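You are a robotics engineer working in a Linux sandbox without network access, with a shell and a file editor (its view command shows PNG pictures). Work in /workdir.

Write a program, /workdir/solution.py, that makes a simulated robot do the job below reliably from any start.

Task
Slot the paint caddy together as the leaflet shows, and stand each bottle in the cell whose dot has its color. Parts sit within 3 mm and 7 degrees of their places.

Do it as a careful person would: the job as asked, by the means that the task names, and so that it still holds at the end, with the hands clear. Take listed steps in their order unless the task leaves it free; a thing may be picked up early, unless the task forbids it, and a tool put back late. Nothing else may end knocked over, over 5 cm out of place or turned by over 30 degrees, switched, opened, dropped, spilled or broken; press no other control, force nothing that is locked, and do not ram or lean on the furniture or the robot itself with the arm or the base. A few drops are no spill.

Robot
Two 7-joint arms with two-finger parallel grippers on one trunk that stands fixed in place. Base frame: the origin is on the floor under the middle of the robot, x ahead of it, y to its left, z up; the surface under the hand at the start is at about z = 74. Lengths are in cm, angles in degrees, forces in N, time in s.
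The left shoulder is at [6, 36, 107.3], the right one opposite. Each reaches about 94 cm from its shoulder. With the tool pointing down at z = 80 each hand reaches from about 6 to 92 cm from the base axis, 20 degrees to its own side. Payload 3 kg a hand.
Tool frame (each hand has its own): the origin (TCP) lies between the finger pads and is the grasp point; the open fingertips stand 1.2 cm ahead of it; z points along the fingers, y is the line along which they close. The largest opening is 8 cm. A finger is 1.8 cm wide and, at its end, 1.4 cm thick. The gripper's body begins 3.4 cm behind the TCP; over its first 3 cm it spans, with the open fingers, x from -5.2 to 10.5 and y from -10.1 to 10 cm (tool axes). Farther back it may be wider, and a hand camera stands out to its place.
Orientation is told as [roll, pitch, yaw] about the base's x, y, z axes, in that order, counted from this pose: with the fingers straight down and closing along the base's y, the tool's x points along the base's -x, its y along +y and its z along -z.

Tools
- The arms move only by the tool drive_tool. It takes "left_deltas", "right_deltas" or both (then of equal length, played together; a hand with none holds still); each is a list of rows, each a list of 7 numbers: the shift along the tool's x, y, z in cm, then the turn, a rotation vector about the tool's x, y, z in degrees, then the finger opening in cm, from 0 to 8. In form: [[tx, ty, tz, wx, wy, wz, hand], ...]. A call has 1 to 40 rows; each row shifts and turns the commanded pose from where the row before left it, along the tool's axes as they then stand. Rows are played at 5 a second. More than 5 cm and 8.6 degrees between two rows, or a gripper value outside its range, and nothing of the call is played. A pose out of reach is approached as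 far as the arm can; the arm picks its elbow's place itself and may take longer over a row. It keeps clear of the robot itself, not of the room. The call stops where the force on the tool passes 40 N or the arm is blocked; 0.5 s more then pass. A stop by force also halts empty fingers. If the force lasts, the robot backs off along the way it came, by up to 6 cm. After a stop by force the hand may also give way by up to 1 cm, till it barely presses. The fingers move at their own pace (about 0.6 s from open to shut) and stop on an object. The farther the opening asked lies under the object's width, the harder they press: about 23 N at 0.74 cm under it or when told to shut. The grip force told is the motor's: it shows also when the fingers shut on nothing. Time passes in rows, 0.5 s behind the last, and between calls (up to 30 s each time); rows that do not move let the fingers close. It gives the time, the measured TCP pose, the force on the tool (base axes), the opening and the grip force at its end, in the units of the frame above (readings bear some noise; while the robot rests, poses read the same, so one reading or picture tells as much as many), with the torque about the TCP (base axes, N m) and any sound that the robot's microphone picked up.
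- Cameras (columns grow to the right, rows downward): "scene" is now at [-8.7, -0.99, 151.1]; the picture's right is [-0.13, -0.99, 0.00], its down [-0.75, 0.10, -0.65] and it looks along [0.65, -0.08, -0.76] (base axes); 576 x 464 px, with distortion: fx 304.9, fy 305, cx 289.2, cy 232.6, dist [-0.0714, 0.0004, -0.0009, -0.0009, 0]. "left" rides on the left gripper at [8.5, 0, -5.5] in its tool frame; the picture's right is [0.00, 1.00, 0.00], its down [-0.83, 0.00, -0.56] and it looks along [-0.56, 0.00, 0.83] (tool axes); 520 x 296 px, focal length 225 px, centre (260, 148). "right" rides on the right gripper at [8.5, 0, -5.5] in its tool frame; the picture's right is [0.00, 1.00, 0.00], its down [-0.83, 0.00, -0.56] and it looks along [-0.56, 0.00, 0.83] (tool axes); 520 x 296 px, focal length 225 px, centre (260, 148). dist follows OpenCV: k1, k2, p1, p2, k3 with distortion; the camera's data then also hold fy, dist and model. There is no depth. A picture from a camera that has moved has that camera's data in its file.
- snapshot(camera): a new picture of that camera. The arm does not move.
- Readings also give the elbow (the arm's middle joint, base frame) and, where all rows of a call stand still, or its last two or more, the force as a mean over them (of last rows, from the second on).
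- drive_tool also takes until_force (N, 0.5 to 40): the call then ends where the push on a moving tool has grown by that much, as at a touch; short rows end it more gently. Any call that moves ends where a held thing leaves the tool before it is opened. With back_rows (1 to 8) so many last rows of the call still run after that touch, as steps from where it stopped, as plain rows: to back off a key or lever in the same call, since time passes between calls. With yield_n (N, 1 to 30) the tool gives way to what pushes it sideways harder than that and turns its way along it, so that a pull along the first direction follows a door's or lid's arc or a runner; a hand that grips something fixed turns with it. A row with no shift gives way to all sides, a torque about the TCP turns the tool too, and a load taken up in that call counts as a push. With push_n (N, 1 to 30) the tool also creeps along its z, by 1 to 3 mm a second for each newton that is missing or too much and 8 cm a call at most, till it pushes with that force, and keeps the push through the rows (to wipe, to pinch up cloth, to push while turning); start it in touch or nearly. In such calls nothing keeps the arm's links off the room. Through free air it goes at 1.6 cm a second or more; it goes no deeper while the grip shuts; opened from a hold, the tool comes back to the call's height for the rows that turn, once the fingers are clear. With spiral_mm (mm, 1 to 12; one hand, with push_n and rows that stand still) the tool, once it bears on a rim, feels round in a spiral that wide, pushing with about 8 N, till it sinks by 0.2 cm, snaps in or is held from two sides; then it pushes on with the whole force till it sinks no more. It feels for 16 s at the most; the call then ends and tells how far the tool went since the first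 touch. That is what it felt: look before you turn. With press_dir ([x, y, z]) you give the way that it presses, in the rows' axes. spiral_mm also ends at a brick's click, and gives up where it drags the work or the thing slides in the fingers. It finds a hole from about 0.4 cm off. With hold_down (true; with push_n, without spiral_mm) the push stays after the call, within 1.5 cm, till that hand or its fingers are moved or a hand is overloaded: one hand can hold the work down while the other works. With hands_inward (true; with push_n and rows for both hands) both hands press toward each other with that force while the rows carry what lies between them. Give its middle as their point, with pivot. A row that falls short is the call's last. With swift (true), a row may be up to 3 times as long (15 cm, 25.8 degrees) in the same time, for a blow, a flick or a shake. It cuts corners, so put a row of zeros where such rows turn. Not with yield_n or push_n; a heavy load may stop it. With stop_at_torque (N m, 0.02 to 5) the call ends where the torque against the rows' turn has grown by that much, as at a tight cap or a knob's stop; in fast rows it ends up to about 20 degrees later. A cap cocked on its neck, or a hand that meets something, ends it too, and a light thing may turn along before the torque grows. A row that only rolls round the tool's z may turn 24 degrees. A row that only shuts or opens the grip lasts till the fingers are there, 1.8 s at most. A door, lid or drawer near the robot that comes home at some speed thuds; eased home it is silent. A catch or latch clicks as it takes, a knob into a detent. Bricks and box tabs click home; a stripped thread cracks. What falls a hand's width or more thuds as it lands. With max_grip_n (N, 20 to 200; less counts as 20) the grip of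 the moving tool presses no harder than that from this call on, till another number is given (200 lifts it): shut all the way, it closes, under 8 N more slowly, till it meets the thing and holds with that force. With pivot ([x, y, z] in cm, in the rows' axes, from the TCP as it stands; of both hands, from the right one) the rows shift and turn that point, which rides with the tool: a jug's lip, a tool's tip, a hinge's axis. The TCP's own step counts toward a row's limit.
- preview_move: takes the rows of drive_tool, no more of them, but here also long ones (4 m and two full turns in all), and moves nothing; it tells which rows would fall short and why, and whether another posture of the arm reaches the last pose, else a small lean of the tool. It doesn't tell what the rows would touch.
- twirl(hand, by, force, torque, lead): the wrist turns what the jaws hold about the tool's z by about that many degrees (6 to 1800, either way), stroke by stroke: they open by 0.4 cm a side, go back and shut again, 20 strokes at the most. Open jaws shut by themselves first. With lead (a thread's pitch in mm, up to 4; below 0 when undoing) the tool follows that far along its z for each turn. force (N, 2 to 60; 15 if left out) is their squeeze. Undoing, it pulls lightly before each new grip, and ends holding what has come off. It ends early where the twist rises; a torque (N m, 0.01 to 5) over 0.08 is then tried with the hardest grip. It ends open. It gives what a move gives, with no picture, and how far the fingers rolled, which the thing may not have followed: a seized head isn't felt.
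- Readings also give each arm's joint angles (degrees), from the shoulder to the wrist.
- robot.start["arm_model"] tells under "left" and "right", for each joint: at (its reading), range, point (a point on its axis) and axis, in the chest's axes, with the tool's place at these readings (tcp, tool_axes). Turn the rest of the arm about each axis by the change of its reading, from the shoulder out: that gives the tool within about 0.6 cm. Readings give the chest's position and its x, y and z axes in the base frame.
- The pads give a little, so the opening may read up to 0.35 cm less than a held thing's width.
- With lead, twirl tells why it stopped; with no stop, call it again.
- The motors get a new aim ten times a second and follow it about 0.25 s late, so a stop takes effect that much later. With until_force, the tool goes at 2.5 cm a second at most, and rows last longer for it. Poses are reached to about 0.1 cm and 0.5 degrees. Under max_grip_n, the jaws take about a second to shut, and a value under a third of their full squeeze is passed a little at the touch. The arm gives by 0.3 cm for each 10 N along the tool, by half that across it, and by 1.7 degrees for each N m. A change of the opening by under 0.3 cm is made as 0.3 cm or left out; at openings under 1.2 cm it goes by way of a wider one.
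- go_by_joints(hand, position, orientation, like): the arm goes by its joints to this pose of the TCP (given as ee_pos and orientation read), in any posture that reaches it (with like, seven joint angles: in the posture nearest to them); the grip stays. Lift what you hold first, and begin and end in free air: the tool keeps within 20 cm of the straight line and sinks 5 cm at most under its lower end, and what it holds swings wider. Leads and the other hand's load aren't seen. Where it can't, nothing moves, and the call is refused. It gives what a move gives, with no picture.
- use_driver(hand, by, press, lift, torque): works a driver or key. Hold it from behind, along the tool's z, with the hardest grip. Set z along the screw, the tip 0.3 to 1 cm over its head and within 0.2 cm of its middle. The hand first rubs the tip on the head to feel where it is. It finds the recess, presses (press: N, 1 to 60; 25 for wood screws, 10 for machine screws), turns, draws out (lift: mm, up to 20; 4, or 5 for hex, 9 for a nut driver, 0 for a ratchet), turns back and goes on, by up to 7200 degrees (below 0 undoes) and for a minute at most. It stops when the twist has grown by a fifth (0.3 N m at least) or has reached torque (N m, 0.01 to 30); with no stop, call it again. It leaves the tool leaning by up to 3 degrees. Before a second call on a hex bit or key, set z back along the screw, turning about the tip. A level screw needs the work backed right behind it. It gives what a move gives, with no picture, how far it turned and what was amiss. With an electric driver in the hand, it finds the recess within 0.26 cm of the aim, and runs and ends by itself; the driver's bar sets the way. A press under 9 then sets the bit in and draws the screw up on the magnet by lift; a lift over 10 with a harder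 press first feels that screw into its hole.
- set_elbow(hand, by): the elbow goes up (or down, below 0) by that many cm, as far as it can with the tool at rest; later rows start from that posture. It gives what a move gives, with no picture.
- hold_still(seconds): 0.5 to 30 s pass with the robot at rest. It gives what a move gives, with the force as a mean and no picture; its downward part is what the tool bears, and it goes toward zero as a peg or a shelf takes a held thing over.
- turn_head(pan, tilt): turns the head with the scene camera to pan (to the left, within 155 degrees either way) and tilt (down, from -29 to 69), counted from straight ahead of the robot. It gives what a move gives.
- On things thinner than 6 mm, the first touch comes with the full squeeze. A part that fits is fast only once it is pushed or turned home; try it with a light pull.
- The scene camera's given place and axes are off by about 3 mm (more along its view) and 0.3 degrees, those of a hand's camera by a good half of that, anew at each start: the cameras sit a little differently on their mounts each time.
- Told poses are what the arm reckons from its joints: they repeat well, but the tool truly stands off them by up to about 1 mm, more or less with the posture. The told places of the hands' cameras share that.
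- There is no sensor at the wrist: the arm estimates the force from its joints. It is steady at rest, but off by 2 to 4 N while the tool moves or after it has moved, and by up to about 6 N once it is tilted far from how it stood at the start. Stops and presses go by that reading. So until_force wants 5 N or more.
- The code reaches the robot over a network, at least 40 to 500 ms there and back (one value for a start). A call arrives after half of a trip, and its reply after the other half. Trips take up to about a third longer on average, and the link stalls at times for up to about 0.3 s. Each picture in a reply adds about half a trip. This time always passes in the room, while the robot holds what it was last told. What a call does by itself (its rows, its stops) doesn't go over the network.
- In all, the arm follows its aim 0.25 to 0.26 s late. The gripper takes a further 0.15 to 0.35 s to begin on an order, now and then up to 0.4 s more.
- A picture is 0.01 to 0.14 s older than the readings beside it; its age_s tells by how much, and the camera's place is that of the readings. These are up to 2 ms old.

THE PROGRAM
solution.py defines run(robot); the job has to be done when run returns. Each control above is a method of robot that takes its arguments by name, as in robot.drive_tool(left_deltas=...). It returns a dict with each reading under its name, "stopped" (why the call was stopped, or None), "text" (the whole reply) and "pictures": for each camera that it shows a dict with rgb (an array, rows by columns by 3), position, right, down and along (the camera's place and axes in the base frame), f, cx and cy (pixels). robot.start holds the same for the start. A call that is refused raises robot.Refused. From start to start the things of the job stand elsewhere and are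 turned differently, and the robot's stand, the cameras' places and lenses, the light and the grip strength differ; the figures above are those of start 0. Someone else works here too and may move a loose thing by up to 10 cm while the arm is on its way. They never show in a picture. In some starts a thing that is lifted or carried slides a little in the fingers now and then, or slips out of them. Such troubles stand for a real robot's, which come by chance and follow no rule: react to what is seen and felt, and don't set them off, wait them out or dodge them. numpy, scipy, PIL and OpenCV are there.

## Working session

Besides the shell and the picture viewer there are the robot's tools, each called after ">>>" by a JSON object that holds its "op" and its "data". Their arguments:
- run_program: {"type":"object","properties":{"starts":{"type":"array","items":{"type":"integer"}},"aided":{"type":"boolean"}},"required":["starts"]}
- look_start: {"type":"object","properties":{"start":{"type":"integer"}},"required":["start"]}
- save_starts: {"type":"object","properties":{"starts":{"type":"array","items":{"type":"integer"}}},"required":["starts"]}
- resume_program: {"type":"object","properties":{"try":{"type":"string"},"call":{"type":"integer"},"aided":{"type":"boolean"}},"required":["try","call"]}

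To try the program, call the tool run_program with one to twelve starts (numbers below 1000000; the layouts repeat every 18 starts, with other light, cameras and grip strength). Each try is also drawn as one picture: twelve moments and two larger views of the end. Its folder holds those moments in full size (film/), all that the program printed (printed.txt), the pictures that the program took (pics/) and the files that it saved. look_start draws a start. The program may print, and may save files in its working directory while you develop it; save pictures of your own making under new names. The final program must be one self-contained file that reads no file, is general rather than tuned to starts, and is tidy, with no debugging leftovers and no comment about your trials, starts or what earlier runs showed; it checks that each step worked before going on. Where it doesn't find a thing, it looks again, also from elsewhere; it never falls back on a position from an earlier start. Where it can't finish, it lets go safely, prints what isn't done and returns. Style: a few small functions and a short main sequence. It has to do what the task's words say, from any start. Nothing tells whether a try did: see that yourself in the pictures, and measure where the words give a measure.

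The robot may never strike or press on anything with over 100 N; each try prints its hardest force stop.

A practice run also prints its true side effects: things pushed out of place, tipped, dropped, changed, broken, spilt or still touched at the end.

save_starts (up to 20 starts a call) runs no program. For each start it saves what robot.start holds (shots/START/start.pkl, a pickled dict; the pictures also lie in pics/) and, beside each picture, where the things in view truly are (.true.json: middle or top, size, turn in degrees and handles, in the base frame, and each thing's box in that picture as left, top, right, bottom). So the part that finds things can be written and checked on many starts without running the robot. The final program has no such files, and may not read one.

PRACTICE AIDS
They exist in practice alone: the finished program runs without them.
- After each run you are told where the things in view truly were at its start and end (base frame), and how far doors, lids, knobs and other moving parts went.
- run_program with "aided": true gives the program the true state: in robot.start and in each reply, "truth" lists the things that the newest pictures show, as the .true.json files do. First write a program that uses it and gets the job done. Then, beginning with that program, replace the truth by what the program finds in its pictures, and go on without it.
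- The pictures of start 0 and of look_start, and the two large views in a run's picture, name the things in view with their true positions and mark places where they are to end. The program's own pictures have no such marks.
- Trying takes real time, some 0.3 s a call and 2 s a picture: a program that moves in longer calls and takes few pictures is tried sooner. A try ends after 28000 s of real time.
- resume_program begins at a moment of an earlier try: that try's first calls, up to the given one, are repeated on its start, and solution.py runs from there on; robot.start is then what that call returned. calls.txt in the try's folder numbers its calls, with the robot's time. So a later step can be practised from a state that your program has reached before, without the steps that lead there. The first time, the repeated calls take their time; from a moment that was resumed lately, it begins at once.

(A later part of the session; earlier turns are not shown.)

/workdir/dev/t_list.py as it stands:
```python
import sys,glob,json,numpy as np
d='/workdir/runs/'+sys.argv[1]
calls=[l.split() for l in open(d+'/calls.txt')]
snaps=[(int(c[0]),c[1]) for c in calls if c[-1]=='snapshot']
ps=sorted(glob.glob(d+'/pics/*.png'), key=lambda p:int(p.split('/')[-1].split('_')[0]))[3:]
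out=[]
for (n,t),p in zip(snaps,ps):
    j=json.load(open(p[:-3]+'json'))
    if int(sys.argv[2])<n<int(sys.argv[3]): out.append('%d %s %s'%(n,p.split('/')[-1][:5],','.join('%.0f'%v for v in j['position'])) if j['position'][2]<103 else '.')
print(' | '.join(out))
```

View /workdir/runs/036_start211/film.png

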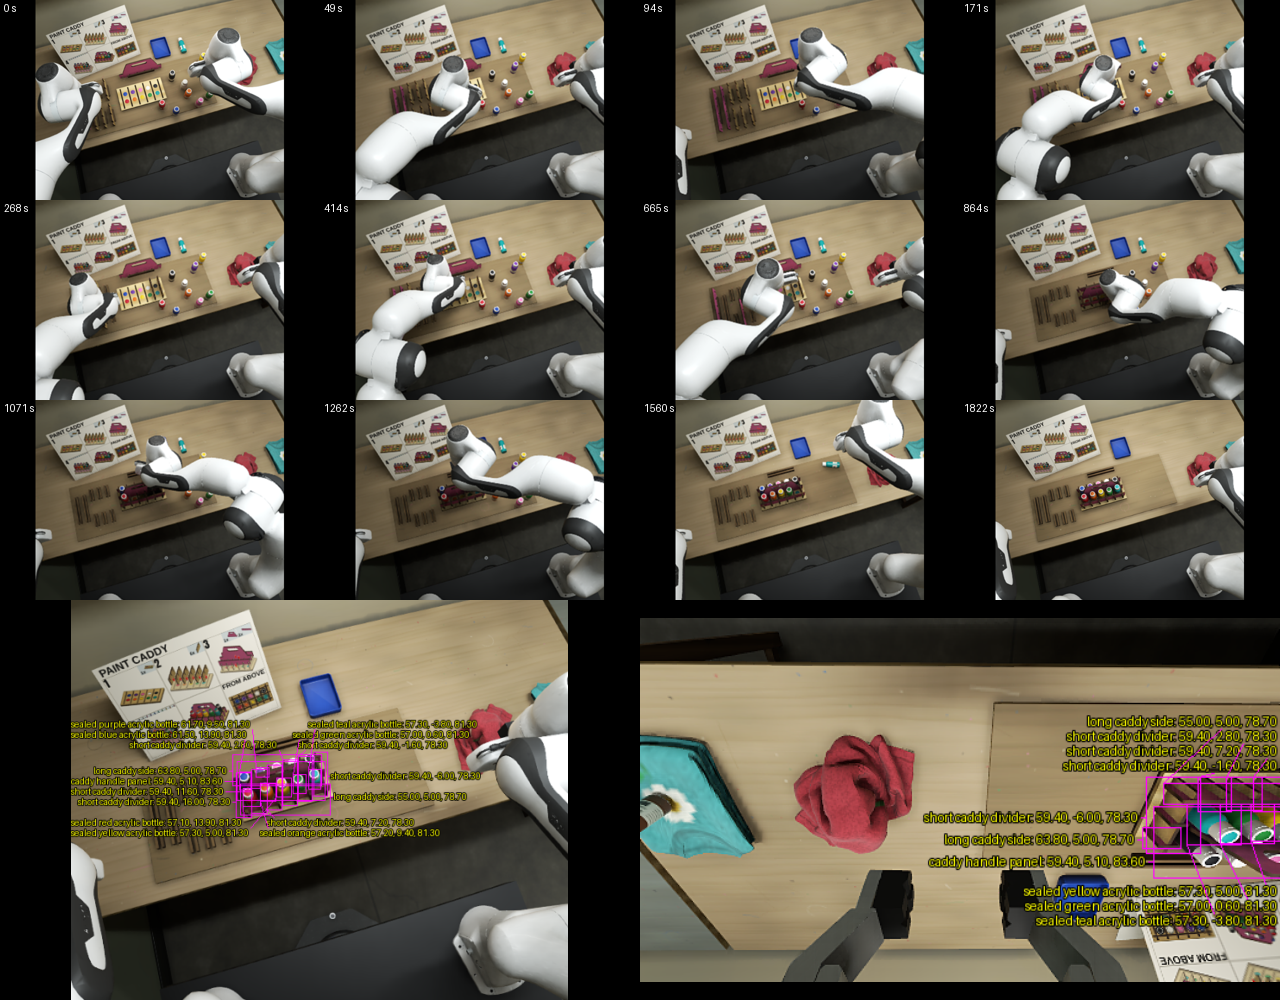

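```bash
cd /workdir && grep -n "no bottle can be reached\|met something on its way" solution.py; sed -n 1480,1530p solution.py; sed -n 1640,1792p solution.py
```

```text
1491:        raise Trouble(f'the hand met something on its way to the {shape.name}')
    move = min((inv(thing.pose) @ T for T in alike(thing.shape, seen.pose)), key=lambda T: norm(turn_of(T)))
    if thing.shape is HANDLE and not thing.fallen:
        move[:3, 3] *= Y    # its ends do not show from here
    thing.pose = thing.pose @ move


def close_on(hand, shape, where, grip, askew=0.0):
    """Slides the open fingers over a thing at a pose and shuts them. A plate that is taken askew feels thicker."""
    goal = where @ grip.pose
    hand.move(goal @ pose(Z * grip.sink), step=0.25 if grip.sink else 0.5, until_force=6 if grip.sink else 10)
    if norm(hand.pose[:3, 3] - goal[:3, 3]) > 0.25 + grip.sink and (inv(goal) @ hand.pose)[2, 3] < -0.25:
        raise Trouble(f'the hand met something on its way to the {shape.name}')
    hand.grip(0)
    if not -0.4 < hand.width - grip.width < 0.25 + 1.8 * askew:
        raise Trouble(f'the fingers did not close on the {shape.name}')
    held = inv(grip.pose)
    hand.load = Thing(shape, shifted(held, (inv(hand.pose) @ where - held)[:3, 3] * (1, 0, 1)))
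    hand.taken, hand.change = hand.load.pose, np.zeros(2)


def inward(bench, hand):
    """A shift that takes a held bottle away from the mat's near edge, as far as there is room."""
    cloud = hand.held.cloud
    wanted = np.clip(bench.area[0][0] + 3 - cloud[:, 0].min(), 0, 3)
    if hand.load.shape is BOTTLE and wanted and cloud[:, 2].min() > MAT - 0.4:
        others = Relief(bench.things(), TABLE - 2)
        points = np.vstack([cloud, hand.cloud(hand.pose, hand_cloud(hand.width))])
        shares = itertools.takewhile(lambda share: others.lift(points + share * (X * wanted + Z * 2), 0.6) < 0,
                                     (1 / 3, 2 / 3, 1))
        return X * wanted * max(shares, default=0)
    return 0


def take(bench, thing, way):
    """Looks at a thing from close by, grips it and lifts it a little."""
    hand, grip, turn = way.hand, way.grip, inv(thing.pose) @ way.start
    hand.opening = min(grip.width + grip.slack, 8)
    sight(bench, hand, thing, way.start @ grip.pose)
    goal = thing.pose @ turn @ grip.pose
    hand.travel(shifted(goal, way_out(goal) * 3.7), bench.relief())
    close_on(hand, thing.shape, thing.pose @ turn, grip, abs(turn[2, 1]))
    bench.loose.remove(thing)
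    view, hand.origin = hand.look(), thing.pose @ turn
    doubt = 5 if thing.fallen else 1
    spread = doubt * np.array([0.05, 0.05, 0.05, 0.3, 0.2, 0.3])
    steps = doubt * block((-0.08, 0.08), (0, 0), (-0.04, 0.04), step=0.02)
    held = scan(hand.held, [view], shifts(steps), bench.things(), 0.2 * norm(steps))[1]
    hand.load.pose = hand.taken = inv(hand.pose) @ fit([held], [view], spread, bench.things(), spans=(2, 1.5))[0]
    hand.load.seat = thing.seat
    hand.move(shifted(hand.pose, Z * 2 + inward(bench, hand)), step=0.5)

    track_sag(giver, [giver.look()])
    bench.call(giver, first.goal @ inv(giver.load.pose))
    view = giver.look()
    track_sag(giver, [view])
    taker.opening = second.grip.width + second.grip.slack
    away = unit(taker.pose[:3, 3] - giver.pose[:3, 3]) * (0, 1, 0)
    back = second.grip.pose @ pose(-10 * Z)
    taker.travel(shifted(giver.held.pose @ back, away * 10), bench.relief())
    taker.move(giver.held.pose @ back, step=2.5)
    track_sag(giver, [view, taker.look()])
    where = giver.held.pose
    taker.move(where @ back, where @ back @ pose(6 * Z), step=2.5)
    close_on(taker, shape, where, second.grip)
    taker.origin, giver.load = second.goal, None
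    giver.grip(min(giver.width + first.grip.slack, 8))
    giver.move(giver.pose @ pose(-10 * Z), shifted(giver.pose @ pose(-10 * Z), -away * 10), step=2.5)


def carry(bench, thing, way, onward=None, seat=None):
    """Carries out a plan, into a seat or on by the other hand, unless a bottle has to be set aside first."""
    for bottle in in_the_way(bench, thing, way)[:1]:
        thing, onward, seat = bottle, None, None
        way = plan(bench, bottle, top_grips(BOTTLE), resting_goals(bench, bottle))
    last = onward or way
    try:
        take(bench, thing, way)
        if onward:
            pass_on(bench, way, onward)
        if seat:
            insert(bench, last.hand, seat, last.goal)
        else:
            set_down(bench, last.hand, last.goal)
    except Trouble:
        way.hand.failed += [T @ way.grip.pose for T in (way.start, way.goal)]
        raise


def plan_righting(bench, thing):
    """The plans, for one hand or two, that bring a fallen thing back on its feet."""
    if thing.shape is not BOTTLE or thing.pose[2, 2] > 0.3:
        with suppress(NoWay):
            return [plan(bench, thing, tight_grips(thing.shape), resting_goals(bench, thing))]
    return [plan_standing(bench, thing)] if thing.shape is BOTTLE else plan_passing(bench, thing)


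def put_right(bench, thing):
    carry(bench, thing, *plan_righting(bench, thing))


def clear_round(bench, thing):
    """Moves the standing plate or bottle that is nearest to a fallen thing away from it."""
    def distance(other):
        return norm((other.cloud - thing.middle)[:, :2]).min()

    seats = {bench.seated(seat): seat for seat in bench.filled if seat.shape is DIVIDER and not bench.locked(seat)}
    standing = [other for other in bench.loose if other.pose[2, 2] > 0.97 and other is not thing] + list(seats)
    for other in sorted((other for other in standing if distance(other) < 9), key=distance):
        places = {T.tobytes(): (cost, T, None) for cost, T in resting_goals(bench, other)}
        if other.shape is DIVIDER:
            places |= {T.tobytes(): (cost, T, seat) for seat in bench.open_seats(DIVIDER)
                       for cost, T in seat_goals(bench, seat)}
        goals = [(cost, T) for cost, T, _ in places.values() if distance(Thing(other.shape, T)) > 9.5]
        if other in seats:
            bench.filled.remove(seats[other])
            bench.loose.append(other)
        try:
            way = plan(bench, other, tight_grips(other.shape), goals)
        except NoWay:
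            if other in seats:
                bench.filled.append(seats[other])
                bench.loose.remove(other)
            continue
        return carry(bench, other, way, seat=places[way.goal.tobytes()][2])
    raise NoWay(f'nothing round the {thing.shape.name} can be moved')


def drag(bench, thing):
    """Presses the shut fingers on a fallen thing and draws it into the open."""
    way = plan_drag(bench, thing)
    hand, by = way.hand, (way.goal - way.start)[:3, 3]
    hand.opening = 0
    bench.call(hand, shifted(way.start, Z * 2))
    if not hand.move(shifted(way.start, Z * -1), step=0.3, until_force=5):
        raise Trouble(f'the {thing.shape.name} is not where it was')
    count, axes = int(norm(by) / 0.5), hand.pose[:3, :3]
    hand.drive([np.r_[by @ axes / count, 0, 0, 0]] * count, push_n=8, press_dir=(-Z @ axes).tolist())
    hand.pose = hand.measured
    hand.move(shifted(hand.pose, Z * 4))
    hand.opening = 8


def advance(bench):
    """Does the next piece of the job that can be done; what has fallen comes first."""
    fallen = sorted((thing for thing in bench.loose if thing.fallen),
                    key=lambda thing: (thing.pose[2, 2] > 0.99, -thing.middle[2]))
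    for remedy, thing in itertools.product((put_right, clear_round, drag), fallen):
        with suppress(NoWay):
            remedy(bench, thing)
            bench.known = False
            return
    seat = bench.open_seats()[0]
    due = [thing for thing in bench.loose if thing.shape is seat.shape and (thing.shape is not BOTTLE or thing.seat)]
    due.sort(key=lambda thing: (not thing.upright, norm((thing.middle - bench.base[:3, 3]) * (0.5, 1, 0))))
    for thing in due:
        with suppress(NoWay):
            if not thing.upright:
                return put_right(bench, thing)
            way = plan(bench, thing, top_grips(thing.shape), seat_goals(bench, thing.seat or seat))
            return carry(bench, thing, way, seat=thing.seat or seat)
    for thing in due:
        if thing.fallen:
            bench.forget(thing)
        thing.fallen = True
    raise NoWay(f'no {seat.shape.name} can be {"reached" if due else "found"}')


def clear_hands(bench):
    """Puts back what a hand still holds, or else lowers it till it rests, and draws both hands away."""
    for hand in sorted(bench.hands, key=lambda hand: hand.load is not None):
        with suppress(Trouble):
            if hand.load:
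                set_down(bench, hand, hand.origin)
        with suppress(Trouble):
            if hand.load:
                hand.move(shifted(hand.pose, Z * (TABLE - hand.held.cloud[:, 2].min())), step=0.3, until_force=6)
        with suppress(Trouble):
            let_go(hand)
        hand.opening = 8


def run(robot):
    bench, troubles = Bench(robot), []
    for _ in range(60):
        try:
            if not bench.known or not bench.open_seats():
                bench.survey()
            if not bench.open_seats():
                break
            advance(bench)
        except Trouble as trouble:
            print('Setback:', trouble)
            troubles.append(str(trouble))
            clear_hands(bench)
            bench.known = False
            if len(troubles) > 11 or troubles[-3:] == [str(trouble)] * 3 and isinstance(trouble, NoWay):
                break
    for hand in bench.hands:
        with suppress(Trouble):
            bench.park(hand)
    if bench.open_seats():
        print('Not done: still to go into the caddy are', dict(Counter(seat.shape.name for seat in bench.open_seats())))
    else:
        print('The caddy is built, and each bottle stands in the cell of its colour.')
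```

```bash
cd /workdir && python3 dev/t_list.py 036_start210 280 500; echo; python3 dev/t_list.py 036_start209 280 700
```

```text
281 323_r 53,9,99 | 283 325_r 54,9,97 | 290 333_r 70,-23,96 | 294 337_r 70,-23,90 | 298 341_r 59,9,99 | 300 343_r 58,9,97 | 307 351_r 62,-27,96 | 311 355_r 62,-27,90 | 315 359_r 59,-4,99 | 317 361_r 58,-4,97 | 324 369_r 65,-35,96 | 328 373_r 65,-35,90 | 334 379_r 69,0,99 | 336 381_r 70,0,97 | 345 391_r 56,-35,96 | 349 395_r 56,-36,90 | 353 400_r 53,5,99 | 355 402_r 54,5,97 | 362 409_r 48,-39,95 | 366 413_r 48,-39,90 | 370 417_r 53,0,99 | 372 420_r 54,0,97 | 379 427_r 76,-22,86 | . | . | . | . | . | . | . | . | . | . | 415 465_r 73,-22,86 | 419 469_r 74,-22,80 | 423 473_r 70,-36,85 | 431 481_r 70,-24,92 | 435 485_r 70,-24,87 | 439 490_r 75,-32,83 | 447 498_r 66,-31,94 | 451 502_r 65,-31,88 | 455 506_r 59,9,97 | 457 508_r 58,9,95 | . | . | . | . | . | . | . | . | . | .

282 324_l 65,9,92 | 288 330_l 61,9,92 | 290 332_l 75,17,96 | 294 336_l 82,16,90 | 297 340_l 69,19,99 | 299 342_l 70,19,97 | 305 348_l 62,19,97 | 307 350_l 57,14,97 | 311 354_l 57,14,91 | 315 359_l 73,14,100 | 317 361_l 74,14,98 | 328 373_r 69,-21,96 | 332 377_r 69,-21,90 | 336 381_r 66,0,99 | 338 383_r 65,0,97 | 346 392_l 59,-5,96 | 351 397_l 59,-5,90 | 355 402_l 58,9,98 | 357 404_l 59,9,97 | 365 412_r 63,-26,96 | 369 416_r 63,-26,90 | 373 421_r 64,0,98 | 375 423_r 63,1,97 | 382 430_r 54,-29,96 | 386 434_r 54,-29,90 | 391 440_r 74,0,98 | 393 442_r 75,0,97 | 402 451_r 62,-34,96 | 406 455_r 62,-35,90 | 410 460_r 64,5,99 | 412 462_r 63,5,97 | 420 470_r 61,-41,96 | 424 474_r 61,-41,90 | 428 478_r 58,0,99 | 430 480_r 59,1,97 | 440 491_r 97,-25,90 | 445 496_r 97,-25,85 | 454 506_r 64,-21,89 | 463 515_r 64,-26,92 | 467 519_r 64,-26,87 | 471 523_r 69,-38,83 | 478 531_r 64,-38,94 | 482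 535_r 64,-39,88 | 486 539_r 64,9,97 | 488 541_r 64,9,95 | 496 549_r 79,-33,88 | 501 555_r 80,-33,82 | 508 562_r 64,-36,86 | 514 568_r 64,-28,93 | 518 572_r 64,-28,87 | 522 576_r 69,-36,83 | 530 585_r 64,-36,94 | 534 589_r 64,-36,88 | 538 593_r 57,5,97 | 540 595_r 58,5,95 | . | . | . | . | . | . | . | . | . | . | 581 638_r 70,-30,96 | 583 640_r 74,-33,96 | 587 644_r 74,-33,90 | 590 647_r 53,-26,94 | . | . | . | . | . | . | . | . | . | . | 628 686_l 58,-10,96 | 633 691_l 58,-10,90 | 638 696_l 64,9,99 | 640 698_l 63,9,97 | . | . | . | . | . | . | . | . | . | .
```

```bash
cd /workdir && sed -n 372,392p runs/036_start210/calls.txt | tr '\n' ';'; ls runs/036_start210/pics | grep png | sort -n | sed -n '/^42[0-9]_/p;/^43[0-9]_/p' | tr '\n' ' '; echo; ls runs/036_start209/pics | grep png | sort -n | sed -n '/^59[0-9]_/p;/^6[0-9][0-9]_/p' | tr '\n' ' '
python3 - <<'E'
import cv2, numpy as np, glob
def g(d,n):
    p=glob.glob('/workdir/runs/%s/pics/%d_*.png'%(d,n))[0]
    im=cv2.resize(cv2.imread(p),(520,296)); cv2.putText(im,d+' '+p.split('/')[-1],(3,14),0,0.5,(0,255,255),1); return im
a=[g('036_start210',n) for n in (427,465,469)]
b=[g('036_start209',n) for n in (638,640,647)]
cv2.imwrite('/workdir/v/a.png',np.vstack([np.hstack(a),np.hstack(b)]))
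E
```

```text
372 758.2 s snapshot;373 759.7 s drive_tool;374 762.8 s drive_tool;375 764.1 s drive_tool;376 765.7 s drive_tool;377 767.6 s set_elbow;378 771.7 s drive_tool;379 771.9 s snapshot;380 773.7 s drive_tool;381 775.9 s drive_tool;382 777.0 s drive_tool;383 778.7 s drive_tool;384 780.0 s drive_tool;385 781.6 s drive_tool;386 787.1 s drive_tool;387 792.2 s drive_tool;388 792.4 s snapshot;389 795.0 s drive_tool;390 797.3 s drive_tool;391 797.5 s snapshot;392 800.0 s drive_tool;420_right.png 427_right.png 436_left.png 439_left.png 
593_right.png 595_right.png 608_left.png 611_left.png 614_left.png 617_left.png 622_right.png 625_right.png 628_right.png 630_right.png 632_right.png 634_right.png 638_right.png 640_right.png 644_right.png 647_right.png 655_left.png 658_left.png 661_left.png 664_left.png 668_right.png 673_right.png 676_right.png 678_right.png 680_right.png 682_right.png 686_left.png 691_left.png 696_left.png 698_left.png 
```

View /workdir/v/a.png

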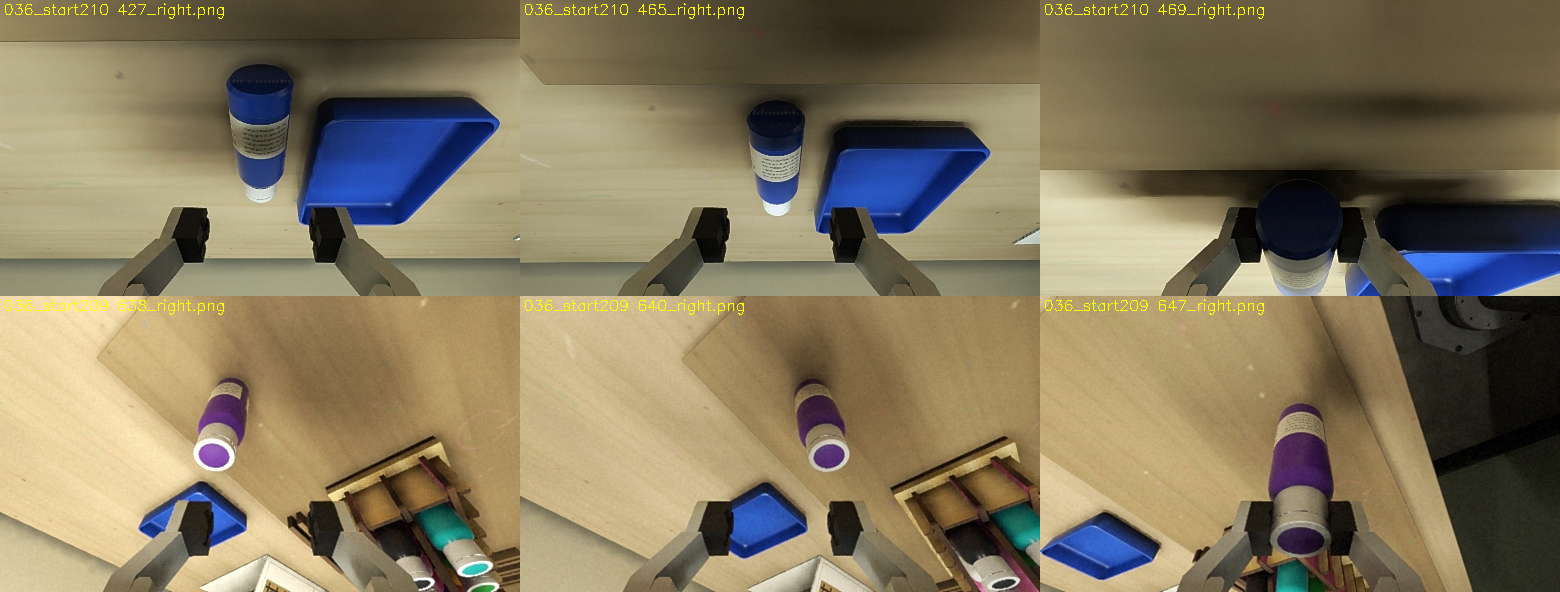

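```bash
cd /workdir && cmp solution.py runs/036_start218/solution.py && echo "identical to the tried file"; python3 -m py_compile solution.py && echo compiles; head -25 solution.py; grep -n -i "truth\|pickle\|imwrite\|imread\|np.load\|trial\|earlier run\|debug\|todo" solution.py; grep -n "print(" solution.py; cat runs/036_start*/printed.txt | sort | uniq -c
```

```text
identical to the tried file
compiles
"""Slots the paint caddy together and stands each bottle in the cell whose dot has its colour.

Lengths are in cm and angles in degrees. A pose is a 4 x 4 matrix in the robot's base frame.
"""
import itertools
from collections import Counter, namedtuple
from contextlib import suppress

import cv2
import numpy as np
from scipy.ndimage import maximum_filter1d
from scipy.optimize import linear_sum_assignment
from scipy.spatial import cKDTree
from scipy.spatial.transform import Rotation

TABLE, MAT, FLOOR = 74.0, 74.9, 76.3    # heights of the table, the mat and the caddy's floor
PITCH, THICK, GROOVE, NOTCH = 4.4, 0.6, 0.8, 2.4
SLOTS = PITCH * np.arange(2.5, -3, -1)
CELLS = [(x * PITCH, y * PITCH) for x in (0.5, -0.5) for y in (2, 1, 0, -1, -2)]
X, Y, Z = np.eye(3)


class Trouble(Exception):
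    """A step did not work."""

1780:            print('Setback:', trouble)
1790:        print('Not done: still to go into the caddy are', dict(Counter(seat.shape.name for seat in bench.open_seats())))
1792:        print('The caddy is built, and each bottle stands in the cell of its colour.')
      1 Setback: no bottle can be reached
      7 Setback: the bottle slipped out of the fingers
      1 Setback: the divider slipped out of the fingers
      1 Setback: the hand met something on its way to the bottle
      2 Setback: the side slipped out of the fingers
     12 The caddy is built, and each bottle stands in the cell of its colour.
```

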